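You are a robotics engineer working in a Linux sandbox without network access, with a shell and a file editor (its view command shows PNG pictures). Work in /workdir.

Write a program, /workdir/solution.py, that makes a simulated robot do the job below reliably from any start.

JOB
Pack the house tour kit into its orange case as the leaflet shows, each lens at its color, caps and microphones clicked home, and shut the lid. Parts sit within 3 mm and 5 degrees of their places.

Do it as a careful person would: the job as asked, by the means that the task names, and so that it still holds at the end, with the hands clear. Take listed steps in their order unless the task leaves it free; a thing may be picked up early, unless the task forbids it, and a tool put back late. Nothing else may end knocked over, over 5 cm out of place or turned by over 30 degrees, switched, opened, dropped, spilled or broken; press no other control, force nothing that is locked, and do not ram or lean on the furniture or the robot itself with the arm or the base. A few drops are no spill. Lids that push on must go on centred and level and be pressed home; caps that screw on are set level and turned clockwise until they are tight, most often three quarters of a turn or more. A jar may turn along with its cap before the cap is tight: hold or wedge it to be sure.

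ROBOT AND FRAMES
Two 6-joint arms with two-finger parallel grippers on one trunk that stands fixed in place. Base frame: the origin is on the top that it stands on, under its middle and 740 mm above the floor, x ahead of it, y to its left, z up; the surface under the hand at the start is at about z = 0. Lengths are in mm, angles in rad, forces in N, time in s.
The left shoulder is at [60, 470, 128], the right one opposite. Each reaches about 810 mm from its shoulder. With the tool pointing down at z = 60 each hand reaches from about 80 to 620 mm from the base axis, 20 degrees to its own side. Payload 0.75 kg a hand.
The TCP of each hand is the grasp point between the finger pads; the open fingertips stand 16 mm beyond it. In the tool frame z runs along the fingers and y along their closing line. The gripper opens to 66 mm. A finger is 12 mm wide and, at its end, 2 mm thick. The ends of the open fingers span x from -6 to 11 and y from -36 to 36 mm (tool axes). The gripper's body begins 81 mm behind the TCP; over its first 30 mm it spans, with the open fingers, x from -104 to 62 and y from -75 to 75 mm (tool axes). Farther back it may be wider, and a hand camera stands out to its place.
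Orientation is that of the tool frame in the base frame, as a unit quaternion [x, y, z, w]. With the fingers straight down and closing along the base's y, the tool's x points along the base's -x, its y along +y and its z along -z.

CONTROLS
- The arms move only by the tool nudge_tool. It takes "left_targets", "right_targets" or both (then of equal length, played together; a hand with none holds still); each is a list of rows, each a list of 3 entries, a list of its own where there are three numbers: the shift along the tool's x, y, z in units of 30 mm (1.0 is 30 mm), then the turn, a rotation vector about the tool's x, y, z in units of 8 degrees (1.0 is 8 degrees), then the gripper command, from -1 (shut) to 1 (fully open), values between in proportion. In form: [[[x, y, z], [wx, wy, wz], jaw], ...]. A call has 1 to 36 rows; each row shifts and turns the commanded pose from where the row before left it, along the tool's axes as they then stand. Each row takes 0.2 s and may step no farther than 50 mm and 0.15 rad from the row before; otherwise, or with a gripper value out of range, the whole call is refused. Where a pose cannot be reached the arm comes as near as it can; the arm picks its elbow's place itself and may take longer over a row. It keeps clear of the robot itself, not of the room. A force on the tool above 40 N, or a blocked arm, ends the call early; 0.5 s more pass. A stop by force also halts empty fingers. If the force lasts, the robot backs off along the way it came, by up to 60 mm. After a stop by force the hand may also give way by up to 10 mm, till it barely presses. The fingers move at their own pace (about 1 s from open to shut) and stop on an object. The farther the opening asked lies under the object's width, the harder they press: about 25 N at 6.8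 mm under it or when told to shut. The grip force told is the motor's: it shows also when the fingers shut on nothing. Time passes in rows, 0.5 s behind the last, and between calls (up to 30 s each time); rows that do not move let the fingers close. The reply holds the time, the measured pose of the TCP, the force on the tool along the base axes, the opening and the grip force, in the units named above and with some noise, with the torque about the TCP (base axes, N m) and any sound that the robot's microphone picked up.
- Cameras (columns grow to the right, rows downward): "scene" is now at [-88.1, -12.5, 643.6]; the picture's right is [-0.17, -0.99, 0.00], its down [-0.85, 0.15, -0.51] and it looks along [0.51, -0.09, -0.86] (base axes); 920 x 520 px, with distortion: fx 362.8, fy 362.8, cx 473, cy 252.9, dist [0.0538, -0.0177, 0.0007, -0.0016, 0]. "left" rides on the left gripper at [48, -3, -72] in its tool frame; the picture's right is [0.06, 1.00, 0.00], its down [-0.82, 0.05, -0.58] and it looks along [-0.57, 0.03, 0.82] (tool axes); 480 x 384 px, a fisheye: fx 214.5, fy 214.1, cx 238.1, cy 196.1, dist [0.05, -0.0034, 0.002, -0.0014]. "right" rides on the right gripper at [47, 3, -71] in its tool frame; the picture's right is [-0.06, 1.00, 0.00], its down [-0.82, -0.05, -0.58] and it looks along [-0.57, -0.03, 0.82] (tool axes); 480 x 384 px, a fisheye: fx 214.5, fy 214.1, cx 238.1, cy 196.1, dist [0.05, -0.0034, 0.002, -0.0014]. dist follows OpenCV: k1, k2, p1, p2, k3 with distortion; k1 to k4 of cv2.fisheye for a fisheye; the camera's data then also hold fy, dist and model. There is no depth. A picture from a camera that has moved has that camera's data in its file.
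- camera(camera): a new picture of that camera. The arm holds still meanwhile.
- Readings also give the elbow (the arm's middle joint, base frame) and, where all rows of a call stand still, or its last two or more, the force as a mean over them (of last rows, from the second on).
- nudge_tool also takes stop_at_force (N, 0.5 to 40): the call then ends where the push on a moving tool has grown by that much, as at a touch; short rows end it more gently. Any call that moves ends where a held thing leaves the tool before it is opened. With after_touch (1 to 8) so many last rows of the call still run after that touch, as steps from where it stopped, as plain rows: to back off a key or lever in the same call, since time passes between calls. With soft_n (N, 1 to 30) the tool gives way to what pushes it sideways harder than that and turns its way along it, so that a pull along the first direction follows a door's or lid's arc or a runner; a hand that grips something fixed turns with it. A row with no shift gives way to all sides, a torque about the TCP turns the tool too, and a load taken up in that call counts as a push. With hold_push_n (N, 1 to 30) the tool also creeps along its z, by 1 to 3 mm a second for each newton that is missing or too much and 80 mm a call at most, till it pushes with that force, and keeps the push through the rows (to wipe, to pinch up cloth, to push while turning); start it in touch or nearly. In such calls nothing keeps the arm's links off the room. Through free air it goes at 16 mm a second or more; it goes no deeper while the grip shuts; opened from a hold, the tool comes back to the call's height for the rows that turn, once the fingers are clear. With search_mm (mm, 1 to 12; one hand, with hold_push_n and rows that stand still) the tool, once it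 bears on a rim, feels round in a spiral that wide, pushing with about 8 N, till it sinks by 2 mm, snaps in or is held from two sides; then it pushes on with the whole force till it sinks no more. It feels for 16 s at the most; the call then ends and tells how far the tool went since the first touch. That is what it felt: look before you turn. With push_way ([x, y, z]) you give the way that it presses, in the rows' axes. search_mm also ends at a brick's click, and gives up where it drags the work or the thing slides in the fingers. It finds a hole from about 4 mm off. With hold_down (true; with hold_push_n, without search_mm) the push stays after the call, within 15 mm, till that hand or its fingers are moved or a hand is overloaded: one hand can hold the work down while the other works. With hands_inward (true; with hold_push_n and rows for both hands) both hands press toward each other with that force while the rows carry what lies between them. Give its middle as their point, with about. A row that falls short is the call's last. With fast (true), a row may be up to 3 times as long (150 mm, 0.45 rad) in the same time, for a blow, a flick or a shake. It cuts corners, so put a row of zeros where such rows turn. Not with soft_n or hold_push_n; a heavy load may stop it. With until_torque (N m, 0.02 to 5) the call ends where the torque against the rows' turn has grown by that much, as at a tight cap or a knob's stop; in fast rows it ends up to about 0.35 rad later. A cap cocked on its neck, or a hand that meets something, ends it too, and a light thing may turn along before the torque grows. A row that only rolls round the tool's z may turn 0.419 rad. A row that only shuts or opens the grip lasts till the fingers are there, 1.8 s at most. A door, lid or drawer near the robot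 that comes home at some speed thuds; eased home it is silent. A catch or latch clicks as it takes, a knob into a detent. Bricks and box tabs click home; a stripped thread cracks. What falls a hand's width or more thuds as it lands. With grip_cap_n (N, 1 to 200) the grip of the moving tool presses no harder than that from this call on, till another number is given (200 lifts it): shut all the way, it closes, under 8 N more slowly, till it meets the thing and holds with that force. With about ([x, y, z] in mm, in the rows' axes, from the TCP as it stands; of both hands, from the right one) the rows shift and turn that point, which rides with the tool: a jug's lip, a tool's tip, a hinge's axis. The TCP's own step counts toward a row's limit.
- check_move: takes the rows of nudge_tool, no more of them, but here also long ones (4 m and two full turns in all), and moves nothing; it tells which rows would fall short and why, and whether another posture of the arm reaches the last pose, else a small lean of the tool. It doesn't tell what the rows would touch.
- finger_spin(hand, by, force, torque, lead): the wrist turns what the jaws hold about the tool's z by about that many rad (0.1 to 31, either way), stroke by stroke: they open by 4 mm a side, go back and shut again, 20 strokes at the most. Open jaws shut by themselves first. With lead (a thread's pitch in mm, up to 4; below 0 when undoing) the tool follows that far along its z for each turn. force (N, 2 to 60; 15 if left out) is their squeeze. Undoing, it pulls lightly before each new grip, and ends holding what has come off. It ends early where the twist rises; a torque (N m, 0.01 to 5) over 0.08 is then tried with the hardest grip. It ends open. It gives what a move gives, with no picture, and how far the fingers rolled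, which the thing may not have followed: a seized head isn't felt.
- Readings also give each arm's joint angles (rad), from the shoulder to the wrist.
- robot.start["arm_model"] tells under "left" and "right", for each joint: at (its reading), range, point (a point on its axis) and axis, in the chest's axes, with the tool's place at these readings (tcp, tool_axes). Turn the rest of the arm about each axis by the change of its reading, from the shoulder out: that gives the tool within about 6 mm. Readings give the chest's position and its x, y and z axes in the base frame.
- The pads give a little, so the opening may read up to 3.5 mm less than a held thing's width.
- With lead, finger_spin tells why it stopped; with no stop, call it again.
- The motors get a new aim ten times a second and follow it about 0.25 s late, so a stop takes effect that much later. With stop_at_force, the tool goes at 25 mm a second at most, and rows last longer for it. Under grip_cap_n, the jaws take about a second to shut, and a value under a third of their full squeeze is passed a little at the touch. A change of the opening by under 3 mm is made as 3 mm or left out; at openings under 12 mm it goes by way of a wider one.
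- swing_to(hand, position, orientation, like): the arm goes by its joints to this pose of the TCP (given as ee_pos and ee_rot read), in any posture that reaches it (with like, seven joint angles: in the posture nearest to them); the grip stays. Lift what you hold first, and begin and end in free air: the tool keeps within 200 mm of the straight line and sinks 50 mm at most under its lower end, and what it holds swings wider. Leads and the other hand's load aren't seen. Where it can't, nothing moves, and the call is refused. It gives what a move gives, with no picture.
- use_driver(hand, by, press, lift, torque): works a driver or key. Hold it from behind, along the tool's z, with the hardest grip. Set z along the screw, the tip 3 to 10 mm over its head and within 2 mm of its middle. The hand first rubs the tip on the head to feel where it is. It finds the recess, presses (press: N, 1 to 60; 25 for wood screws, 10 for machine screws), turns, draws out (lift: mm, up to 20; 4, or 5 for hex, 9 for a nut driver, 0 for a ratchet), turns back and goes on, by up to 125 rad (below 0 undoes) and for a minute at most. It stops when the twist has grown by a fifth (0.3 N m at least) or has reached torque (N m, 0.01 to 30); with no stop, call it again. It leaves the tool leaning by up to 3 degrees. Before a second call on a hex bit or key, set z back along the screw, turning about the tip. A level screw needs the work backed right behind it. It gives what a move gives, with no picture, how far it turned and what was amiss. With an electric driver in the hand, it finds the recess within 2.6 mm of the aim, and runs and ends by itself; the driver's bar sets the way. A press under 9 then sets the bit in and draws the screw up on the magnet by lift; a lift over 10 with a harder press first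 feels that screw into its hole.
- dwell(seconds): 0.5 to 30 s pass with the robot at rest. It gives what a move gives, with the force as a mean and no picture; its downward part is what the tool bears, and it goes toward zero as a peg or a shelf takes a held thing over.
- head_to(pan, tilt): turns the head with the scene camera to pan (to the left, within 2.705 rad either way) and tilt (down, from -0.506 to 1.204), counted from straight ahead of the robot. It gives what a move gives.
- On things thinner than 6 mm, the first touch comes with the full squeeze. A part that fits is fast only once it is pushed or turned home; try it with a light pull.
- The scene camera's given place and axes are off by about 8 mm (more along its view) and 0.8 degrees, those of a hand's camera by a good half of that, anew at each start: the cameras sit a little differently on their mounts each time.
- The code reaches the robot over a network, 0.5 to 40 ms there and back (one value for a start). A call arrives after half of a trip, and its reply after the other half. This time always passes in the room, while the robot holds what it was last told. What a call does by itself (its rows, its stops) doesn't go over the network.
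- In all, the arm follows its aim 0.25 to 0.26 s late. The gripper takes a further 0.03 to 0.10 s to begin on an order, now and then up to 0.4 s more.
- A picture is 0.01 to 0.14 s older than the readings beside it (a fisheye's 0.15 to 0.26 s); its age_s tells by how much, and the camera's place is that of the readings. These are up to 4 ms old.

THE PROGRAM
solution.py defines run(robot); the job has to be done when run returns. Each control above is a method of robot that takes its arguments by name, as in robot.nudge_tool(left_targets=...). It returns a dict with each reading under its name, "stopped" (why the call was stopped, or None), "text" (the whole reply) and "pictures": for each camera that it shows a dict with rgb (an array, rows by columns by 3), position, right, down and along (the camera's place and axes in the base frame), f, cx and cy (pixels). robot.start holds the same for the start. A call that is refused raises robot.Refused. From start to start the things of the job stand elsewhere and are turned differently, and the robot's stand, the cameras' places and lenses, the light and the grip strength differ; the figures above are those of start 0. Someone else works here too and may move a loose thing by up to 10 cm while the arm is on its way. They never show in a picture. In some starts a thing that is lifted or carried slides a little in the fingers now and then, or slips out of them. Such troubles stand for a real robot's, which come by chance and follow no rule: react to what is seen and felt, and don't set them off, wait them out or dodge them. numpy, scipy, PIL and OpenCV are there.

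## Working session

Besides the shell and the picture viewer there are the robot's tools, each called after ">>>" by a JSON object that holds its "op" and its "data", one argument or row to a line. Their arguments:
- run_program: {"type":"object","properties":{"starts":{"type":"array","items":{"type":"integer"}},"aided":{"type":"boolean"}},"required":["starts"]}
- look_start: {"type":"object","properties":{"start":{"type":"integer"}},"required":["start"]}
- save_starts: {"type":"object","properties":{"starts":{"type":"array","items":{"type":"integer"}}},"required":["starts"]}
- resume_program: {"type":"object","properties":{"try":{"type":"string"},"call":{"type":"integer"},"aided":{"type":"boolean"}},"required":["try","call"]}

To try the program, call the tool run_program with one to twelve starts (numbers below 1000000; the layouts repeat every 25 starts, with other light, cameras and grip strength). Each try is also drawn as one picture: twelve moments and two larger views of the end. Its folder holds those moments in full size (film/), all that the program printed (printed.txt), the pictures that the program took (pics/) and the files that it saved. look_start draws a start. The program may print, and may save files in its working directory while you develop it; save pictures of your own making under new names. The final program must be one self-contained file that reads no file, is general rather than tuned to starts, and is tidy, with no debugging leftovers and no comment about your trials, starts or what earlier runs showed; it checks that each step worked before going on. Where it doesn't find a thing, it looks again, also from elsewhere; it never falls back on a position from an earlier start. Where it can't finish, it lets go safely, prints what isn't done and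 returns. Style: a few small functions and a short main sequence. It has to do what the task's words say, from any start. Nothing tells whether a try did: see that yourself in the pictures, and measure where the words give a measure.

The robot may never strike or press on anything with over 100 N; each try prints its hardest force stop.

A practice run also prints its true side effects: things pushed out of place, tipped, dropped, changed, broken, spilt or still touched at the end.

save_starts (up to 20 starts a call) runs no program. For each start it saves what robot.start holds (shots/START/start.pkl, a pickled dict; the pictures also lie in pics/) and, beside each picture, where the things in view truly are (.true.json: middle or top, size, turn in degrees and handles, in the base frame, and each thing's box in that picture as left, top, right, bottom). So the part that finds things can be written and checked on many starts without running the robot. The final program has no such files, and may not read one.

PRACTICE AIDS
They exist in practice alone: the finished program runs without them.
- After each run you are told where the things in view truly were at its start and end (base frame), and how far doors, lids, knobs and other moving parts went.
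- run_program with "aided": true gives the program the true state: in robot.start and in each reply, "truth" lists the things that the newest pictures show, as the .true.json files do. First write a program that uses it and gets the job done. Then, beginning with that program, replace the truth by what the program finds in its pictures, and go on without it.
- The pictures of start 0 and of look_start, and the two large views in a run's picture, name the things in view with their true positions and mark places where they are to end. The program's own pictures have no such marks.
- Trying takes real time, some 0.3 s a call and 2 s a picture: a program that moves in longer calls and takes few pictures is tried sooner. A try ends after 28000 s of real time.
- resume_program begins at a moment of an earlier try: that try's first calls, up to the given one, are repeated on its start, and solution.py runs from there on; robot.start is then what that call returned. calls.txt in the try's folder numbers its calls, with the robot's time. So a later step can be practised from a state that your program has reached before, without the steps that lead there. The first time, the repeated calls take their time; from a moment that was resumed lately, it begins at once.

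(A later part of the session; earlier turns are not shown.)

```bash
cd /workdir && cat src/80_handling.py src/83_sliding.py src/85_lid.py src/90_main.py; cat dev/x8.py
```

```text
# ---------------------------------------------------------------- handling the parts

# Where a part is offered to its place, try by try: in mm along the pads and across them.
OFFERS = [(0, 0), (0, 0), (1.2, 0), (-1.2, 0), (0, 1.2), (0, -1.2), (2.4, 0), (-2.4, 0)]


def examine(bench, arm, part):
    """Fix the pose of a loose part by a picture from just above it."""
    picture, others = arm.look(), bench.bodies([part])
    quality, pose = Colours(picture, others).refine(part.shape, part.pose, 20, 1.0,
                                                    7.5 * (not part.kind.stands_round(part.pose)))
    pose, share = fit_on_table(picture, part, pose, others)
    moved, part.pose = corner_shift(part.shape, pose, part.pose), pose
    say('examine', round(quality, 2), round(share, 2), round(moved, 1), true_err(part))  #DBG
    if quality < 0.6 or share < 0.4 or moved > 12:
        raise Setback(f"the {part.name} is not where it was seen")


def check_hold(arm):
    if arm.opening < arm.held_width - 4:
        raise Setback(f"the {arm.held.name} has slipped out")


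def see_case(bench, arm):
    """Correct the case's pose by a picture of a hand's camera."""
    picture, known = arm.look(), bench.case.pose
    blockers = [bench.lid, *bench.packed] + ([Body("held", arm.held.shape, arm.tool @ arm.hold)] if arm.held else [])
    level = shift(*origin(known)[:2]) @ turn(Z, np.arctan2(known[Y, X], known[X, X]))
    pivot, best = shift(*origin(arm.tool)[:2], FOAM), Match(0, known)
    for reach, step, turns in ((0, 1, [0]), (9, 1.5, (-1.5, 0, 1.5)), (36, 2.5, np.arange(-12, 13, 2))):
        steps = np.arange(-reach, reach + 0.1, step)
        twists = grid(steps, steps, [0], [0], [0], np.array(turns) * DEG)
        guess = search_edges(picture, FOAM_TOP, known, pivot, twists, blockers)
        pose, share = fit_edges(picture, FOAM_TOP, level, pivot, (30, 30, 3, 0.005, 0.005, 0.2), blockers, guess,
                                (4, 3, 2, 2))
        say('  case', reach, round(share, 2), origin(pose) - origin(known))  #DBG
        best = best_of([best, Match(share, pose)])
        if reach and best.quality > 0.85:
            break
    if best.quality < 0.5:
        raise Setback("the case is not where it was seen")
    bench.case.pose = best.pose


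def take(bench, move):
    """Pick a part up with the planned grip."""
    arm, part = move.arm, move.part
    arm.grip(move.opening)
    bench.travel(arm, arm.joints_for(shift(z=move.hover) @ part.pose @ move.grip))
    part.checked = False
    examine(bench, arm, part)
    goal = part.pose @ move.grip
    above = min(apply(part.pose, part.shape.corners)[:, Z].max() + 7 - (goal @ AT_PINCH)[Z, 3], move.hover - 15)
    arm.home_in(shift(z=above) @ goal, PINCH, 1.2)
    arm.sink(goal[Z, 3], 7, 4.5)
    off = untwist(inverse(arm.tool @ AT_PINCH) @ goal @ AT_PINCH)
    width = arm.grip(0) if length(off[:3]) < 5 else 0
    say('grip', move.width, width, off * (1, 1, 1, 57, 57, 57))  #DBG
    if not move.width - 5 < width < max(move.width + 2, move.opening - SPREAD):
        let_go(arm, move.opening, move.hover)
        raise Setback(f"the grip missed the {part.name}")
    bench.loose.remove(part)
    arm.held, arm.held_width = part, min(width, move.width)
    arm.hold = AT_PINCH @ twist(off * (1, 0, 1, 0, 1, 0)) @ inverse(move.grip @ AT_PINCH)
    arm.rise(move.hover)
    check_hold(arm)


def let_go(arm, opening, height=HOVER):
    """Open the fingers and lift the hand."""
    arm.held = None
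    arm.grip(opening)
    arm.rise(height)


def put_down(bench, arm, target):
    """Set the part in the hand on the table."""
    part, goal = arm.held, target @ inverse(arm.hold)
    bench.travel(arm, arm.joints_for(shift(z=HOVER) @ goal))
    arm.home_in(shift(z=9) @ goal, origin(arm.hold), 3.0)
    arm.sink(goal[Z, 3] - 8, 4, 2.0)
    check_hold(arm)
    say('put down', (arm.tool @ arm.hold)[:3, 3] - origin(target))  #DBG
    part.pose = target
    bench.loose.append(part)
    let_go(arm, arm.opening + SPREAD + 3)


def set_aside(bench, arm):
    """Put the part in the hand down wherever the hand can."""
    part = arm.held
    stops, unsteadiness = table_stops(bench, part, 2)
    if part.kind.round:
        stops, unsteadiness = (stops[:, None] @ part.kind.spins).reshape(-1, 4, 4), np.repeat(unsteadiness, 24)
    costs = unsteadiness + tool_costs(bench, arm, stops @ inverse(arm.hold), arm.opening + SPREAD, (4, HOVER))
    if np.isinf(costs.min()):
        raise Setback(f"there is nowhere to put the {part.name}")
    put_down(bench, arm, stops[costs.argmin()])


def insert(bench, arm, place, seat):
    """Put the part in the hand into its place, feeling for the rim; tells whether it went all the way home."""
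    def over_rim(height, along=0.0, across=0.0):
        tool = bench.case.pose @ shift(z=place.depth + height) @ seat @ inverse(arm.hold)
        return shift(*along * np.cross(tool[:3, Y], (0, 0, 1)) + across * tool[:3, Y]) @ tool

    bench.travel(arm, arm.joints_for(over_rim(30)), 20)
    see_case(bench, arm)
    for offer in OFFERS:
        if tool_costs(bench, arm, over_rim(0)[None], arm.opening, (0, 18))[0] == np.inf:
            break
        arm.slide(over_rim(17, *offer))
        check_hold(arm)
        see_case(bench, arm)
        arm.home_in(over_rim(5, *offer), origin(arm.hold), 0.5)
        say('OFFER', offer, rel(bench.case.pose, arm.tool @ arm.hold, seat) - (0, 0, place.depth, 0, 0, 0), true_rel(arm, seat))  #DBG
        clicks, bottom = arm.clicks, over_rim(-place.depth)[Z, 3]
        arm.sink(bottom - 4, 6)
        if arm.clicks > clicks or arm.tool[Z, 3] - bottom < place.depth / 2 - 0.5:
            say('IN', rel(bench.case.pose, arm.tool @ arm.hold, seat) - (0, 0, place.depth, 0, 0, 0), true_rel(arm, seat))  #DBG
            if arm.clicks == clicks and (place.clicks or arm.tool[Z, 3] - bottom > 1.5):
                arm.sink(bottom - 8, 18 if place.clicks else 9)
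            left, snapped = arm.tool[Z, 3] - bottom, arm.clicks > clicks
            say('BOTTOM', round(left, 1), snapped, true_rel(arm, seat))  #DBG
            check_hold(arm)
            let_go(arm, arm.held_width + SPREAD)
            return snapped if place.clicks else left < 3
        say('MISSED', rel(bench.case.pose, arm.tool @ arm.hold, seat) - (0, 0, place.depth, 0, 0, 0), true_rel(arm, seat))  #DBG
        arm.rise(over_rim(17)[Z, 3] - arm.tool[Z, 3])
    raise Setback(f"the {place.kind.name} does not go in")


def press(bench, spot, force, start):
    """Press on a spot of the case's frame with the shut fingertips, from so high above it.

    Tells whether they came down to it, or something clicked.
    """
    tools = shift(*origin(bench.case.pose @ spot)) @ leaning_hands((0, 10, 20, 30, 40)) @ inverse(AT_PINCH)
    costs = np.array([tool_costs(bench, arm, tools, 0, (8, HOVER)) for arm in bench.arms])
    if np.isinf(costs.min()):
        raise Setback("no hand can get at the spot to be pressed")
    which, best = np.unravel_index(costs.argmin(), costs.shape)
    arm, goal = bench.arms[which], inverse(bench.case.pose) @ tools[best]
    bench.travel(arm, arm.joints_for(shift(z=HOVER) @ bench.case.pose @ goal), 20)
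    if bench.lid_angle:
        see_case(bench, arm)
    arm.grip(0)
    goal, clicks = bench.case.pose @ goal, arm.clicks
    arm.home_in(shift(z=start) @ goal, PINCH, 1.2)
    arm.sink(goal[Z, 3] - 10, force, 3.5)
    down = arm.clicks > clicks or arm.tool[Z, 3] < goal[Z, 3] + 4.5
    say('PRESSED', arm.tool[Z, 3] - goal[Z, 3], arm.clicks > clicks)  #DBG
    arm.rise(HOVER)
    return down


def press_home(bench, place):
    if not press(bench, seat_of(place, place.kind.size[Z]), 30 if place.clicks else 8, place.depth / 2 + 7):
        raise Setback(f"the {place.kind.name} does not go home")


def sits_in(bench, arm, place):
    """Whether a picture of a hand's camera shows a part in a place."""
    picture, seat = arm.look(), bench.case.pose @ seat_of(place)
    pose, share = fit_edges(picture, place.kind.shape, seat, seat, (1, 1, 2, 0.01, 0.01, 0.01),
                            [bench.case, bench.lid, *bench.packed], reaches=(4, 3, 2))
    say('SITS', round(share, 2), origin(inverse(seat) @ pose), true_rel(arm, seat_of(place), Part(place.kind, 1, seat)))  #DBG
    return share > 0.4
# ---------------------------------------------------------------- making room by sliding the case

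CASE_BALLS = np.pad(np.vstack([solid.edges[::7, :3] for solid in OPEN_CASE.solids[:2]]), ((0, 0), (0, 1)))
HANDLE_DEPTH = 9.0                      # how far the fingertips go into an empty pocket
EASY, TIGHT, HOPELESS = 5.0, 11.0, 40.0                 # costs of a grip


def hardship(bench, task):
    """What the best grip costs to pick a loose part up, or to put one into a place."""
    if isinstance(task, Part):
        costs = picking_costs(bench, task)[0] + task.kind.awkwardness
    else:
        costs = placing_costs(bench, Part(task.kind, 1, None), task)[0] + task.kind.awkwardness
    return min(costs.min(), HOPELESS)


def free_ways(bench):
    """Rows of poses along which the case can slide without touching anything, the shortest first."""
    steps = np.arange(-150, 151, 25)
    ends = grid(steps, steps, np.arange(-45, 46, 15) * DEG)
    others = Obstacles([*FIXED, bench.leaflet, bench.wall, *bench.loose], -np.inf)
    for end in sorted(ends, key=lambda end: length(end * (1, 1, 120))):
        x, y, yaw = np.linspace(0, end, 10).T
        way = bench.case.pose @ shift(x, y) @ turn(Z, yaw)
        gaps = others.gaps(way, CASE_BALLS).min(1)
        if gaps.min() >= min(gaps[0] - 1, 10):
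            yield length(end * (1, 1, 120)), way


def case_handle(bench, way):
    """The arm, its pose in the case's frame and the empty pocket's length, to slide the case along a way."""
    lean, spin = grid((0, 10, 20, -10), (90, -90)).T * DEG
    best, handle = np.inf, None
    for arm, place in itertools.product(bench.arms, bench.empty):
        if place.kind in (LIGHT, CHARGER, CAMERA):
            hands = shift(place.x, place.y, FOAM - HANDLE_DEPTH) @ turn(X, lean) @ turn(Z, spin) @ DOWN
            hands = hands @ inverse(AT_PINCH)
            costs = np.max([tool_costs(bench.imagined(pose, LID_OPEN), arm, pose @ hands, OPEN - 12,
                                       (HANDLE_DEPTH + 5, HOVER)) for pose in way[::3]], 0)
            costs += np.hypot(place.x, place.y) / 50
            if costs.min() < min(best, 2 * TIGHT):
                best, handle = costs.min(), (arm, hands[costs.argmin()], place.kind.size[X] + 1)
    return handle


def slide_case(bench, way, arm, hand, pocket):
    """Spread the fingers in an empty pocket, and slide the case along a way."""
    motion = inverse(way[0]) @ way[1:]
    arm.grip(pocket - 25)
    bench.travel(arm, arm.joints_for(shift(z=HOVER) @ bench.case.pose @ hand), 20)
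    see_case(bench, arm)
    goal = bench.case.pose @ hand
    arm.home_in(shift(z=HANDLE_DEPTH + 6) @ goal, PINCH, 1.0)
    arm.sink(goal[Z, 3], 7, 4.0)
    if arm.tool[Z, 3] > goal[Z, 3] + 4:
        raise Setback("the fingers missed the pocket")
    try:
        spread = arm.grip(OPEN)
        say('spread', pocket, spread, arm.force - arm.unloaded)  #DBG
        for pose in bench.case.pose @ motion:
            arm.follow([arm_joints(arm.sign, pose @ hand)], 8.0, rest=0)
            bench.case.pose = pose
            say('  slide', origin(arm.tool) - origin(pose @ hand), arm.opening, np.array(bench.robot.last[arm.side + '_wrist_force']))  #DBG
    finally:
        let_go(arm, pocket - 25)
    see_case(bench, arm)
    say('slid', untwist(inverse(way[-1]) @ bench.case.pose) * (1, 1, 1, 57, 57, 57))  #DBG


def roomier_spot(bench, part, place):
    """The arguments of slide_case that make room to pack a part and hinder no other; None if there is no need or no way."""
    needs = [hardship(bench, task) for task in (part, place)]
    if max(needs) < TIGHT:
        return None
    others = [task for task in (*bench.empty, *bench.loose) if task not in (part, place)]
    allowed = [0, 0] + [max(hardship(bench, task), EASY) for task in others]
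    best, plan = sum(needs) - 3, None
    for distance, way in free_ways(bench):
        cost, moved = distance / 120, bench.imagined(way[-1], LID_OPEN)
        for task, allowance in zip((part, place, *others), allowed):
            if cost < best:
                cost += max(hardship(moved, task) - allowance, 0)
        if cost < best and (handle := case_handle(bench, way)):
            best, plan = cost, (way, *handle)
    return plan
# ---------------------------------------------------------------- the lid

TAB = shift(0, -194, 20)                # in the lid's frame; the fingers pinch it from both ends
TAB_PIVOT = shift(3.5, 0, 11)           # the point of the tool frame that stays on the tab
LID_FRONT = (0, -70, FOAM + 28)         # where the shut lid is pressed, in the case's frame


def lid_sweep(bench, angles):
    """The arm and its tool's poses that best carry the tab through the lid's angles, its lean changing evenly."""
    leans = np.arange(-75, 76, 7.5) * DEG
    first, last, spin = grid(leans, leans, np.array([90, -90]) * DEG).T
    hands = bench.case.pose @ turn(X, np.linspace(first, last, len(angles))) @ turn(Z, spin) @ DOWN
    hands[..., :3, 3] = origin(lid_pose(bench.case.pose, angles) @ TAB)[:, None]
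    tools, costs = hands @ inverse(TAB_PIVOT), np.zeros((2, len(spin)))
    for (angle, poses), (arm, cost) in itertools.product(zip(angles, tools), list(zip(bench.arms, costs))):
        heights, free = (0, 30) if angle in angles[[0, -1]] else (0,), np.isfinite(cost)
        then = bench.imagined(bench.case.pose, angle)
        cost[free] = np.maximum(cost[free], tool_costs(then, arm, poses[free], OPEN, heights))
    costs += 2 * abs(last - first + angles[-1] - angles[0])
    if np.isinf(costs.min()):
        return None
    which, best = np.unravel_index(costs.argmin(), costs.shape)
    say('sweep', which, costs.min(), first[best] / DEG, last[best] / DEG)  #DBG
    return bench.arms[which], tools[:, best]


def pinch_tab(bench, arm, tool):
    """Pinch the open lid's tab with the tool at about this pose; gives how far off the tab was."""
    arm.grip(OPEN)
    bench.travel(arm, arm.joints_for(shift(z=30) @ tool))
    lid = bench.lid.pose
    seen, share = fit_edges(arm.look(), LID, lid, lid @ TAB, (4, 4, 4, 0.01, 0.01, 0.01), reaches=(8, 6, 4, 3, 2))
    off = (origin(seen @ TAB) - origin(lid @ TAB)) * (share > 0.35)
    say('lid', share, off)  #DBG
    arm.home_in(shift(*off + (0, 0, 10)) @ tool, origin(TAB_PIVOT), 1.5)
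    arm.sink(tool[Z, 3] + off[Z], 6, 4.0)
    if arm.tool[Z, 3] > tool[Z, 3] + off[Z] + 5 or not 55 < arm.grip(0) < 62:
        let_go(arm, OPEN, 30)
        raise Setback("the grip missed the lid's tab")
    return off


def lower_lid(bench):
    """Ease the lid down by its tab, as far as a hand can follow it."""
    for lowest in (3, 10, 17, 25, 35, 50, 70):
        angles = np.linspace(LID_OPEN, lowest * DEG, 22)
        if sweep := lid_sweep(bench, angles):
            break
    else:
        raise Setback("no hand can swing the lid")
    arm, tools = sweep
    say('lowest', lowest)  #DBG
    tools = shift(*np.outer(pinch_tab(bench, arm, tools[0]), angles / LID_OPEN)) @ tools
    clicks = arm.clicks
    try:
        for stretch in np.array_split(tools[1:], 3):
            arm.follow(arm_joints(arm.sign, stretch), 10.0, rest=1)
            bench.lid_angle = 0.0       # from here on it falls shut if it is let go
            say('lid', origin(arm.tool) - origin(stretch[-1]), arm.opening)  #DBG
        if lowest == 3 and arm.clicks == clicks:
            arm.sink(tools[-1, Z, 3] - 22, 14)
        say('lid end', origin(inverse(bench.case.pose) @ arm.tool @ TAB_PIVOT), arm.opening)  #DBG
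    finally:
        let_go(arm, OPEN, 30)


def shut_lid(bench, clicks):
    """Lower the lid if it stands open, and press it until one more than so many clicks have been heard."""
    if bench.lid_angle:
        lower_lid(bench)
    if bench.clicks == clicks:
        press(bench, shift(*LID_FRONT), 25, 14)
    if bench.clicks == clicks:
        raise Setback("the lid does not click shut")
# ---------------------------------------------------------------- the job

def recover(bench):
    """After a setback: park the arms, and put down what the hands hold."""
    for arm in bench.arms:
        if effort(arm.joints, PARKED) > 90:
            arm.shunned.append(arm.joints)
            with contextlib.suppress(Setback):
                arm.rise(30)
            bench.park(arm)
            arm.reset_aim()
        if arm.held and arm.grip(0) < arm.held_width - 4:
            arm.held = None
        if arm.held:
            survey(bench, None)
            set_aside(bench, arm)


def persist(bench, step, *arguments, tries=6):
    """Do a step, again after each setback."""
    for attempt in range(tries):
        try:
            if attempt:
                recover(bench)
            return step(bench, *arguments)
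        except (Setback, bench.robot.Refused) as setback:
            reason = str(setback)
            print(f"Setback: {reason}.")
    raise Failure(reason)


def pack(bench, place):
    """Bring a part to its place, changing the grip or the hand on the table where that is needed."""
    for _ in range(5):
        part = find(bench, place.kind)
        if plan := roomier_spot(bench, part, place):
            say('SLIDE', untwist(inverse(plan[0][0]) @ plan[0][-1]) * (1, 1, 1, 57, 57, 57), plan[1].side, plan[3])  #DBG
            slide_case(bench, *plan)
        move = next_move(bench, part, place)
        say('MOVE', place.kind.name, move.arm.side, move.width, 'packs' if move.packs else 'via' if move.hover == HOVER else 'FETCH', round(lean_of(move.part.pose @ move.grip) / DEG), bench.robot.t)  #DBG
        take(bench, move)
        if move.packs:
            break
        put_down(bench, move.arm, move.target)
        part.checked = move.hover == HOVER
    else:
        raise Setback(f"the {place.kind.name} was only moved about")
    home = insert(bench, move.arm, place, move.target)
    if not sits_in(bench, move.arm, place):
        raise Setback(f"the {place.kind.name} does not sit in its place")
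    bench.filled.append(place)
    if not home:
        persist(bench, press_home, place, tries=3)


def withdraw(bench):
    """Put down what the hands hold, and park the arms."""
    if any(arm.held for arm in bench.arms):
        recover(bench)
    for arm in bench.arms:
        bench.park(arm)


def run(robot):
    bench = Bench(robot)
    try:
        persist(bench, get_ready, tries=3)
        for place in PLACES:
            if place.clicks and not any(other.x == place.x or (other.kind is CHARGER and place.kind is MIC) for other in bench.filled): continue  #DBG
            try: persist(bench, pack, place); continue  #DBG
            except Failure as failure: print('FAILED', place.kind.name, failure); persist(bench, withdraw); continue  #DBG
            persist(bench, pack, place)
        persist(bench, shut_lid, bench.clicks, tries=4)
        persist(bench, withdraw)
    except Failure as failure:
        left = [place.kind.name for place in bench.empty]
        print(f"Not done: {failure}. The lid is not shut; still to be packed: {', '.join(left) or 'nothing'}.")
        with contextlib.suppress(Failure):
            persist(bench, withdraw, tries=2)
def true_case(robot):
    return truth_pose([t for t in robot.last['truth'] if t['name'] == 'orange kit case'][0])
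def drag(bench, spot, width, end, depth=12):
    way = np.array([bench.case.pose @ shift(x, y) @ turn(Z, w * DEG) for x, y, w in np.linspace(0, end, 2 + int(length(np.array(end) * (1, 1, 2)) / 10))])
    lean, spin = grid((0, 15, -15, 30, -30), (0, 180)).T * DEG
    hands = shift(*spot) @ turn(Y, lean) @ turn(Z, spin) @ DOWN @ inverse(AT_PINCH)
    costs = np.array([np.max([tool_costs(bench.imagined(pose, LID_OPEN), arm, pose @ hands, width + 10, (25, HOVER)) for pose in way[::2]], 0) for arm in bench.arms])
    which, best = np.unravel_index(costs.argmin(), costs.shape); arm, hand = bench.arms[which], hands[best]
    motion = inverse(way[0]) @ way[1:]
    arm.grip(width + 10)
    bench.travel(arm, arm.joints_for(shift(z=HOVER) @ bench.case.pose @ hand), 20)
    see_case(bench, arm); goal = bench.case.pose @ hand
    arm.home_in(shift(z=depth + 6) @ goal, PINCH, 1.0); arm.sink(goal[Z, 3], 7, 4.0)
    t0 = true_case(bench.robot); say('DRAG', end, arm.side, round(lean[best] / DEG), costs.min(), 'dz', arm.tool[Z, 3] - goal[Z, 3], 'w', arm.grip(0))
    for m, pose in zip(motion, bench.case.pose @ motion):
        arm.follow([arm_joints(arm.sign, pose @ hand)], 8.0, rest=0)
        bench.case.pose = pose
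        say('  slide', origin(arm.tool) - origin(pose @ hand), arm.opening, np.array(bench.robot.last[arm.side + '_wrist_force']), 'T', untwist(inverse(t0 @ m) @ true_case(bench.robot))[[0, 1, 5]] * (1, 1, 57))
    bench.case.pose = arm.tool @ inverse(hand)
    bench.case.pose = shift(*origin(bench.case.pose)[:2]) @ turn(Z, np.arctan2(bench.case.pose[1, 0], bench.case.pose[0, 0]))
    let_go(arm, width + 10); guess = bench.case.pose
    say('END', untwist(inverse(t0 @ motion[-1]) @ true_case(bench.robot))[[0, 1, 5]] * (1, 1, 57))
    see_case(bench, arm); say('seen - guess', untwist(inverse(guess) @ bench.case.pose)[[0, 1, 5]] * (1, 1, 57))
def _run(robot):
    bench = Bench(robot); get_ready(bench)
    ends = [(0, -50, 0), (0, 50, 15), (-40, -30, -15), (40, 30, 0), (0, 0, 15), (0, 0, -15)]
    for end in ends: persist(bench, drag, (5, -17, FOAM - 12), 28, end, tries=1)
    for place in PLACES[:3]: persist(bench, pack, place)
    for end in ends[:4]: persist(bench, drag, (22, 8, 42), 22, end, 10, tries=1)
    withdraw(bench)
```

```bash
cd /workdir && sed -n 66,96p src/50_arm.py; cat dev/hooks.py; cat build.py; cat dev/all.py; cat dev/lib.py; cat dev/ed.py; cat dev/t3.py
```

```text
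        self.held = None                                    # the part in the hand
        self.held_width = OPEN                              # the opening when it was gripped
        self.hold = None                                    # its pose in the tool frame

    def read(self, reply):
        """Take in a reply; the TCP's reading is the finer one and trims those of the joints."""
        angles, place = np.delete(reply[self.side + "_joint angles"], 2), reply[self.side + "_ee_pos"]
        trim = solve(lambda trim: (origin(arm_frames(self.sign, angles + trim)[2]) - place) / 0.1,
                     np.full(6, 7e-4), outlier=np.inf, rounds=1)
        self.readings = angles + trim
        self.opening = reply[self.side + "_grip_width"]
        self.force = reply[self.side + "_wrist_force"][Z]

    @property
    def joints(self):
        return self.readings + self.offsets

    @property
    def tool(self):
        return arm_frames(self.sign, self.joints)[2]

    def joints_for(self, tool):
        """Joint angles for a pose (or a stack of poses) of the TCP; NaN beyond the joints' range."""
        joints = arm_joints(self.sign, tool)
        within = ((joints - self.offsets > JOINT_LOW) & (joints - self.offsets < JOINT_HIGH)).all(-1)
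        return np.where(within[..., None], joints, np.nan)

    def rows_to(self, aim, pace):
        """Rows for nudge_tool that take the aim straight through joint space, pace mm at a time."""
        for count in itertools.count(1):
            tools = arm_frames(self.sign, np.linspace(self.aim, aim, count + 1))[2]

# ---------------------------------------------------------------- dev hooks
import pickle, time, traceback, sys
np.set_printoptions(precision=2, suppress=True, linewidth=200)
LOG = []
class Tap:
    def __init__(s, robot):
        s.r = robot; s.start = robot.start; s.Refused = robot.Refused; s.n = 0; s.truth = robot.start.get('truth'); s.t = 0; s.last = None
    def __getattr__(s, name):
        f = getattr(s.r, name)
        def call(**k):
            t0 = time.time(); d = f(**k); s.n += 1; s.last = d
            if d.get('truth'): s.truth = d['truth']
            if name == 'camera' and k['camera'] == 'scene':
                shot = d['pictures']['scene']; LOG.append(dict(kind='scene', n=s.n, png=cv2.imencode('.png', np.asarray(shot['rgb']))[1], shot={k: v for k, v in shot.items() if k != 'rgb'}, truth=d.get('truth')))
            if s.n % 100 == 0: dump()
            s.t = d.get('t', s.t)
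            LOG.append(dict(kind='call', n=s.n, name=name, real=time.time() - t0, args={a: (len(b) if 'targets' in a else b) for a, b in k.items()}, reply={a: b for a, b in d.items() if a != 'pictures'}))
            return d
        return call
_look = Arm.look
def look(arm):
    p = _look(arm); shot = arm.robot.last['pictures'][arm.side]; p.n = arm.robot.n
    LOG.append(dict(kind='pic', n=p.n, png=cv2.imencode('.png', np.asarray(shot['rgb']))[1], side=arm.side, shot={k: v for k, v in shot.items() if k != 'rgb'}, pose=p.pose, tool=arm.tool, readings=arm.readings, offsets=arm.offsets, mount=arm.mount, opening=arm.opening, tag=sys._getframe(1).f_code.co_name, held=arm.held and arm.held.name, hold=arm.hold, grasp=arm.hold, state=state(), truth=arm.robot.last.get('truth')))
    return p
Arm.look = look
BENCH = []
_init = Bench.__init__
def _binit(b, robot): _init(b, robot); BENCH[:] = [b]
Bench.__init__ = _binit
def state():
    b = BENCH[0]; return dict(case=b.case.pose, leaflet=b.leaflet.pose, wall=b.wall.pose, lid=b.lid_angle, loose=[(p.name, p.quality, p.pose, p.checked) for p in b.loose], filled=[PLACES.index(p) for p in b.filled], scene=b.scene_camera)
def dump(): pickle.dump(LOG, open('log.pkl', 'wb'))
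def truth_pose(t):
    return shift(*t['centre'][:2]) @ turn(Z, t['yaw'] * DEG)
TKINDS = {'blue lens': BLUE_LENS, 'green lens': GREEN_LENS, 'red lens': RED_LENS, 'microphone charger': CHARGER, 'camera battery': BATTERY, 'video light': LIGHT, 'tour camera': CAMERA, 'folded tripod': TRIPOD, 'lens cap': CAP, 'clip microphone': MIC}
def part_pose(t):
    T = truth_pose(t); k = TKINDS[t['name']]; c = {'folded tripod': (14.5, 0, 0), 'tour camera': (0, -4.5, 0)}.get(t['name'], (0, 0, 0))
    if t['tilt'] > 45: return T @ turn(Z, 180 * DEG) @ k.rests[1]
    return T @ shift(-c[0], -c[1], t['foot_top_z'][0])
def from_truth(bench, things):
    bench.leaflet.pose = shift(400, 330) @ turn(Z, -90 * DEG); bench.doubt[:] = 0
    for i, t in enumerate(things):
        if t['name'] == 'orange kit case': bench.case.pose = truth_pose(t)
        elif t['name'] == 'leaflet': bench.leaflet.pose = truth_pose(t) @ shift(0, -96)
        elif t['name'] in TKINDS: bench.loose.append(Part(TKINDS[t['name']], 1, part_pose(t)))
def say(*a):
    line = f'[{CUR[0].n if CUR else 0}] ' + ' '.join(str(np.round(x, 1) if isinstance(x, np.ndarray) else round(float(x), 2) if isinstance(x, (float, np.floating)) else x) for x in a)
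    if CUR: open('say.txt', 'a').write(line + '\n')
    elif VERBOSE: print(line)
def true_err(part):
    T = [t for t in (CUR[0].truth if CUR and CUR[0].truth else []) if t['name'] in TKINDS]
    if not T: return ''
    t = min(T, key=lambda t: length(np.array(t['centre']) - part.centre)); d = part.centre - t['centre']; m = 360 / len(part.kind.spins); D = part.pose @ inverse(part_pose(t))
    return f"E{'' if TKINDS[t['name']] is part.kind else '!' + t['name']} {d[0]:.0f} {d[1]:.0f} {d[2]:.0f} y{0 if part.kind.round else (np.arctan2(D[1, 0], D[0, 0]) / DEG + m / 2) % m - m / 2:.0f}" + (' TILT' if D[2, 2] < .9 else '')
CUR = []; VERBOSE = 0
def rel(case_pose, pose, seat):
    D = inverse(case_pose) @ pose; return np.r_[origin(D) - origin(seat), untwist(D @ inverse(seat))[3:] / DEG]
def true_rel(arm, seat, part=None):
    part = part or arm.held; T = arm.robot.last.get('truth') or []; c = [t for t in T if t['name'] == 'orange kit case']; ps = [t for t in T if TKINDS.get(t['name']) is part.kind]
    if not c or not ps: return 'T?'
    C = truth_pose(c[0]); t = min(ps, key=lambda t: length(apply(inverse(C), np.array([t['centre']]))[0] - origin(seat) - (0, 0, 20)))
    d = apply(inverse(C), np.array([t['centre']]))[0] - apply(seat, part.kind.centre[None])[0]; m = 360 / len(part.kind.spins)
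    return f"T {d[0]:.1f} {d[1]:.1f} z{t['foot_top_z'][0] - seat[2, 3]:.1f} yaw {0 if part.kind.round else (t['yaw'] - c[0]['yaw'] + m / 2) % m - m / 2:.0f} tilt {t['tilt']}"
def extra(text): return ' | '.join(l for l in text.split('\n') if not l.startswith(('t:', 'left_', 'right_', 'chest', 'head', 'left joints', 'right joints')))
_send = Arm.send
def send(arm, rows, **o):
    aim = arm.aim.copy(); r = _send(arm, rows, **o); LOG.append(dict(kind='aim', n=arm.robot.n, side=arm.side, aim=aim, q=arm.readings.copy(), off=arm.offsets)); return r
Arm.send = send
_run = run
def run(robot):
    global print
    robot = Tap(robot); CUR.append(robot); t0 = time.time(); real = print
    def print(*a, **k): say('PRINT', *a); real(*a, **k)
    try: _run(robot)
    except Exception: say(traceback.format_exc()); real(traceback.format_exc()[-400:])
    real(robot.n, 'calls', round(robot.t), 's', round(time.time() - t0), 'real', round(time.process_time()), 'cpu'); dump()
import sys,glob
s='\n\n'.join(open(f).read() for f in sorted(glob.glob('/workdir/src/*.py')))
if len(sys.argv)==1: s=''.join(l for l in s.splitlines(True) if '#DBG' not in l)
for f in sys.argv[1:]: s+='\n\n'+open('/workdir/dev/'+f+'.py').read()
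open('/workdir/solution.py','w').write(s); compile(s,'solution.py','exec'); print(len(s.splitlines()),'lines')
exec(open('/workdir/dev/lib.py').read()); exec(open('/workdir/dev/hooks.py').read())
LAY=pickle.load(open('/workdir/dev/layouts.pkl','rb'))
LF=pickle.load(open('/workdir/dev/leaflets.pkl','rb')) if os.path.exists('/workdir/dev/leaflets.pkl') else {}
class R: pass
def bench_of(n):
    r=R(); r.start=pickle.load(open(f'/workdir/shots/{n}/start.pkl','rb')); b=Bench(r); from_truth(b,list(LAY[n%25].values()))
    if n%25 in LF: b.wall.pose=shift(12)@LF[n%25][1]
    if n%25 in LF and not any(t['name']=='leaflet' for t in LAY[n%25].values()): b.leaflet.pose=LF[n%25][0]
    return b
COL=dict(table=(0,90,0),dark=(110,110,110),white=(255,255,255),yellow=(255,255,0),teal=(0,180,180),blue=(50,80,255),green=(80,255,80),red=(255,0,0),cyan=(255,0,255),orange=(255,128,0))
def cmap(c): 
    L=np.array([c.like[k] for k in COL]); return np.array(list(COL.values()))[L.argmax(0)]*L.max(0)[...,None]*(.4+.6*c.open[...,None])
def start_picture(n):
    b=bench_of(n); p=Picture(b.robot.start['pictures']['scene'])
    for a in b.arms:
        u,f,t=arm_frames(a.sign,a.joints)
        for T,B in ((u,np.vstack([UPPER_ARM,[(0,0,60,50),(0,0,120,50),(60,0,300,55)]])),(f,FOREARM),(t,HAND),(t@shift(y=33),FINGER),(t@shift(y=-33),FINGER*(1,-1,1,1))):
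            for c,r in zip(apply(T,B[:,:3]),B[:,3]):
                if dot(c-p.eye,p.pose[:3,2])>60: cv2.circle(p.blind,tuple(p.project(c).astype(int).tolist()),int((r+10)*p.focus[0]/dot(c-p.eye,p.pose[:3,2])*1.15),1,-1)
    return b,p
yaw=lambda T:np.arctan2(T[1,0],T[0,0])/DEG
wrap=lambda a,m=360:(a+m/2)%m-m/2
Arm.look=_look; Arm.send=_send
import pickle,glob,sys,time,json,os
exec(''.join(open(f).read()+'\n\n' for f in sorted(glob.glob('/workdir/src/*.py'))))
np.set_printoptions(precision=2,suppress=True,linewidth=200)
def overlay(pic,sets,s=2,crop=None,gamma=1,rot=True):
    im=cv2.resize((255*(np.clip(pic.rgb,0,255)/255)**gamma).astype(np.uint8),None,fx=s,fy=s,interpolation=cv2.INTER_CUBIC)
    for P,col in zip(sets,[(0,255,255),(255,0,255),(255,255,0),(255,0,0),(0,0,255)]*9):
        if len(P):
            for p in (pic.project(P)+.5)*s-.5:
                if abs(p).max()<1e4: cv2.circle(im,(int(p[0]*16),int(p[1]*16)),9,col,-1,cv2.LINE_AA,4)
    if crop is not None:
        c,r=crop; c=(pic.project(np.array(c,float))*s).astype(int); r=int(r*s); im=cv2.copyMakeBorder(im,2*r,2*r,2*r,2*r,0); c=np.clip(c,-r,np.array(im.shape[1::-1])-3*r); im=im[c[1]+r:c[1]+3*r,c[0]+r:c[0]+3*r]
    return im[::-1,::-1] if pic.fisheye and rot else im
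def show(ims,cols=3,out='/workdir/v/a.png'):
    h=max(i.shape[0] for i in ims); w=max(i.shape[1] for i in ims); W=np.zeros((h*((len(ims)+cols-1)//cols),w*cols,3),np.uint8)
    for k,i in enumerate(ims):
        if i.ndim==2: i=np.dstack([i]*3)
        W[k//cols*h:k//cols*h+i.shape[0],k%cols*w:k%cols*w+i.shape[1]]=np.clip(i,0,255)
    cv2.imwrite(out,W[...,::-1])
from PIL import Image
def load(run):
    run=glob.glob(f'/workdir/runs/{run}*')[0]; L=pickle.load(open(run+'/log.pkl','rb'))
    for l in L: l['run']=run
    return [l for l in L if l['kind']!='pic' or 'png' in l or os.path.exists(f"{run}/pics/{l['n']:03d}_{l['side']}.png")]
class _R:
    def camera(s,camera): return {'pictures':{camera:s.c}}
def arm_of(l):
    a=Arm.__new__(Arm); a.robot=_R(); a.side=l['side']; a.sign=1 if a.side=='right' else -1
    for k in ('readings','offsets','mount','opening'): setattr(a,k,l[k])
    a.robot.c=dict(l['shot'],rgb=cv2.imdecode(l['png'],1) if 'png' in l else np.array(Image.open(f"{l['run']}/pics/{l['n']:03d}_{l['side']}.png").convert('RGB'))); return a
def pic_of(l): return arm_of(l).look()
def sub(f,a,b,n=1):
    import glob
    f=glob.glob('/workdir/src/'+f+'*')[0] if '/' not in f else f
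    s=open(f).read(); assert s.count(a)>=1,(f,a); assert n==0 or s.count(a)==n,(f,a,s.count(a)); open(f,'w').write(s.replace(a,b))
def cut(f,a,b,new):
    import glob
    f=glob.glob('/workdir/src/'+f+'*')[0] if '/' not in f else f
    s=open(f).read(); i=s.index(a); j=len(s) if b is None else s.index(b,i+1); open(f,'w').write(s[:i]+new+s[j:])
__name__='x'
exec(open('/workdir/dev/f1.py').read())
def full(run,n):
    L=load(run); l=[l for l in L if l['kind']=='pic' and l['n']<=n][-1]; b=bench_at(l); b.arms=[]; b.doubt=np.zeros(len(TABLE))
    for side in('left','right'):
        a=arm_of([x for x in L if x['kind']=='pic' and x['side']==side and x['n']<=n][-1]); a.shunned=[]; a.held=None; a.readings=[x for x in L if x['kind']=='aim' and x['side']==side and x['n']<=n][-1]['q']; b.arms.append(a)
    return b,l
if len(sys.argv)>1:
  for run,n in (('025_start144',660),('025_start130',840),('025_start145',540)):
    b,l=full(run,n); print(run,[(p.name,p.centre.round().tolist(),round(p.quality,2),p.checked,round(p.pose[2,2],1),hardship(b,p)) for p in b.loose],[p.kind.name for p in b.empty])
  b,l=full('025_start130',840); W=list(free_ways(b)); print(len(W),[(round(d),case_handle(b,w) is not None) for d,w in W[:20]])
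  for n in (25,28,30,32):
    pass
```

```bash
cd /workdir && cat dev/fp.py dev/t2.py dev/t4.py dev/t5.py dev/plantest.py dev/log.sh; ls runs | tail -30
```

```text
# fp.py RUN n kind : replay of find_parts on a picture, with the nearest loose sighting removed
__name__='x'
exec(open('/workdir/dev/f1.py').read())
L=load(sys.argv[1]); ims=[]
for n in sys.argv[3:]:
    l=[l for l in L if l['kind']=='pic' and l['n']<=int(n)][-1]; b=bench_at(l); p=pic_of(l); k=KN[sys.argv[2]]
    aim=apply(l['tool'],np.array([(25,0,100.)]))[0]; s=min([q for q in b.loose if q.kind is k] or b.loose,key=lambda q:length(q.centre-aim)); b.loose.remove(s)
    c=Colours(p,b.bodies(),5).within_table(); print(l['n'],s.name,s.centre,'blobs',np.array(c.blobs()).tolist()); q,T=c.refine(s.shape,s.pose,20,1.5); print(' own',q,fit_on_table(p,s,T,b.bodies())[1],origin(T))
    print(' found',[(x.name,round(float(x.quality),2),x.centre) for x in find_parts(p,b.bodies(),list(dict.fromkeys(pl.kind for pl in b.empty)),k)])
    ims+=[overlay(p,[visible_outline(p,s.shape,s.pose,[])[0]],s=1.2),cv2.resize(np.dstack([length(c.excess)*600*c.open,length(c.excess)*600*c.open,length(c.excess)*600+80*(1-c.open)]),None,fx=1.2,fy=1.2)[::-1,::-1]]
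show(ims,4 if len(ims)>2 else 2)
__name__='x'
exec(open('/workdir/dev/f1.py').read())
ims=[]
for run,n in (('025_start130',191),('025_start130',320),('025_start130',374),('025_start129',218),('025_start129',418),('025_start134',0)):
    l=[l for l in load(run) if l['kind']=='pic' and l['tag']=='examine' and (l['n']==n or n==0 and any(x[0]=='battery' and length(origin(x[2])[:2]-origin(l['tool'])[:2])<30 for x in l['state']['loose']))][0]; b=bench_at(l); p=pic_of(l)
    s=min(b.loose,key=lambda q:length(q.centre-origin(l['tool']))); o=b.bodies([s]); c=Colours(p,o); q,T=c.refine(s.shape,s.pose,20,1.0); T2,sh=fit_on_table(p,s,T,o); T3,sh3=fit_on_table(p,s,s.pose,o)
    px=p.project(s.centre+(0,0,12)); print(n,s.name,'rgb',p.lookup(p.smooth,px),'table',p.lookup(p.smooth,px+(40,60)),'excess',p.lookup(c.excess,px),weighed(TINTS['yellow'])-weighed(c.table),q,sh,sh3,origin(T2)-origin(s.pose),origin(T3)-origin(s.pose))
    ims.append(overlay(p,[visible_outline(p,s.shape,T2,[])[0],visible_outline(p,s.shape,T3,[])[0]],s=3.5,crop=(s.centre,55)))
show(ims,3)
import re,glob,collections,numpy as np,sys
T=collections.defaultdict(list); G=[]; I=collections.defaultdict(list); IG=[]
for f in sorted(glob.glob('/workdir/runs/'+sys.argv[1]+'*/say.txt')):
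    first=True
    for l in open(f):
        if ' stock ' in l:
            for k,q,w,x,y,z in re.findall(r"\('([a-z ]+)', ([0-9.]+), 'E(![a-z ]+)? (-?\d+) (-?\d+) (-?\d+)",l):
                (G.append((float(q),k,w,int(np.hypot(int(x),int(y))),'S' if first else '')) if w or np.hypot(int(x),int(y))>25 else T[k,first].append(float(q)))
            first=False
        m=re.search(r"inspected ([a-z ]+) ([0-9.]+) E(![a-z ]+)? (-?\d+) (-?\d+)",l)
        if m: (IG.append((float(m[2]),m[1],m[3],f[-11:-8],l.split()[0])) if m[3] or np.hypot(int(m[4]),int(m[5]))>25 else I[m[1]].append(float(m[2])))
for k in sorted(T): print(k,len(T[k]),np.percentile(T[k],[0,5,25,50]).round(2))
print('ghosts',len(G),sorted(G,reverse=True)[:40])
for k in I: print('insp',k,len(I[k]),np.percentile(I[k],[0,5,25,50]).round(2))
print(sorted(IG,reverse=True)[:25])
__name__='x'
exec(open('/workdir/dev/f1.py').read())
ims=[]
for run,n in (('025_start126',630),('025_start126',641),('025_start126',582),('025_start133',250),('025_start144',347),('025_start144',368)):
    l=[l for l in load(run) if l['kind']=='pic' and l['tag']=='see_case' and l['n']<=n][-1]; b=bench_at(l); p=pic_of(l)
    T=truth_pose([t for t in l['truth'] if t['name']=='orange kit case'][0]); print(run,l['n'],untwist(inverse(T)@b.case.pose)*(1,1,1,57,57,57))
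    bl=[b.lid,*b.packed]+([Body('h',KN[l['held']].shape,l['tool']@l['hold'])] if l['held'] else [])
    ims.append(overlay(p,[visible_outline(p,FOAM_TOP,b.case.pose,bl)[0]],s=1.1))
show(ims,3)
exec(open('/workdir/dev/all.py').read())
def jitter(b,rng):
    for p in b.loose:
        others=Obstacles(b.bodies([p]),-np.inf); B=np.pad(p.shape.edges[::3,:3],((0,0),(0,1)))
        for _ in range(50):
            c=shift(*p.centre[:2]); T=shift(*rng.uniform(-70,70,2))@c@turn(Z,rng.uniform(0,6.3))@inverse(c)@p.pose; q=apply(T,p.kind.centre[None])[0][:2]
            if others.gaps(T[None],B).min()>14 and 108<length(q)<605 and q[0]>-40 and length(abs(q)-(0,470)-(60,0))>123 and abs(q[1])<480: p.pose=T; break
def test(n):
    b=bench_of(n%25); out=''; t0=time.time()
    if n>=25: jitter(b,np.random.default_rng(n))
    for a in b.arms: a.readings=PARKED.copy()
    for pl in PLACES:
        ps=[p for p in b.loose if p.kind is pl.kind]
        if ps:
            p=ps[0]; o_=' '+p.name[:3]+str(p.centre[:2].round().astype(int))+':'; odd=False
            try:
                for k in range(5):
                    h=max(hardship(b,p),hardship(b,pl)); plan=roomier_spot(b,p,pl)
                    if plan:
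                        d=untwist(inverse(b.case.pose)@plan[0][-1]); b.case.pose=plan[0][-1]; [setattr(a,'readings',PARKED.copy()) for a in b.arms]; plan[1].readings=plan[1].joints_for(shift(z=HOVER)@b.case.pose@plan[2]); o_+=f'SLIDE({d[0]:.0f},{d[1]:.0f},{d[5]/DEG:.0f} {plan[1].side[0]}{plan[3]:.0f} h{h:.0f}>{hardship(b,p):.0f},{hardship(b,pl):.0f})'; odd=True
                    elif h>11: o_+=f'h{h:.0f}'; odd=True
                    m=next_move(b,p,pl); end=b.case.pose@m.target if m.packs else m.target; a=m.arm; T=p.pose@m.grip
                    o_+=f'{a.side[0].upper()}{lean_of(T)/DEG:.0f}>{lean_of(end@m.grip)/DEG:.0f}'
                    if m.hover<HOVER: o_+=f'FETCH(roll {np.arcsin(abs(T[Z,Y]))/DEG:.0f} op {m.opening:.0f} room {b.obstacles(a).room(a,T[None],m.opening)[0]:.1f})'; odd=True
                    if k>2: odd=True
                    a.opening=m.opening
                    for T,held in ((shift(z=m.hover)@p.pose@m.grip,None),(shift(z=HOVER if not m.packs else pl.depth+30)@end@m.grip,p)):
                        a.held=held; a.hold=inverse(m.grip); o=b.arms[a is b.arms[0]]; o.readings=PARKED.copy(); g=a.joints_for(T)
                        try: find_way(a,g,b.obstacles(a,[held]),20)
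                        except Setback: o_+='(NOWAY)'; odd=True
                        a.readings=g
                    a.held=None; p.pose=end
                    if m.packs: break
                else: o_+='FAIL loops'
            except Setback as e: o_+='FAIL '+str(e); odd=True
            b.loose.remove(p); out+=o_*odd
        b.filled.append(pl)
    low=next((l for l in (3,10,17,25,35,50,70) if lid_sweep(b,np.linspace(LID_OPEN,l*DEG,22))),'FAIL')
    print(n,out,'' if low==3 else f'lid {low}',round(time.time()-t0),'s',flush=True)
if __name__=='__main__':
    import multiprocessing; cv2.setNumThreads(1)
    with multiprocessing.Pool(2) as P: P.map(test,eval(sys.argv[1]),1)
#!/bin/bash
# log.sh RUN FROM TO [level]  : level 0 = main lines, 2 = all
f=$(ls -d /workdir/runs/$1*|head -1)/say.txt
awk -v a=$2 -v b=$3 -v l=${4:-0} '{n=substr($1,2)+0; if(n>=a&&n<=b){ s=$0; sub(/^\[[0-9]+\] /,"",s); match(s,/^ */); if(RLENGTH<=l){gsub(/ +/," ");gsub(/\[ /,"[");gsub(/\. /," ");gsub(/\.\]/,"]"); print substr($0,1,230)}}}' $f
022_start105
022_start106
022_start107
022_start108
022_start110
022_start111
022_start112
022_start113
023_start13
023_start19
023_start3
023_start4
023_start6
023_start7
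024_start3
024_start7
025_start125
025_start126
025_start129
025_start130
025_start133
025_start134
025_start135
025_start139
025_start140
025_start142
025_start144
025_start145
026_start13
026_start6
```

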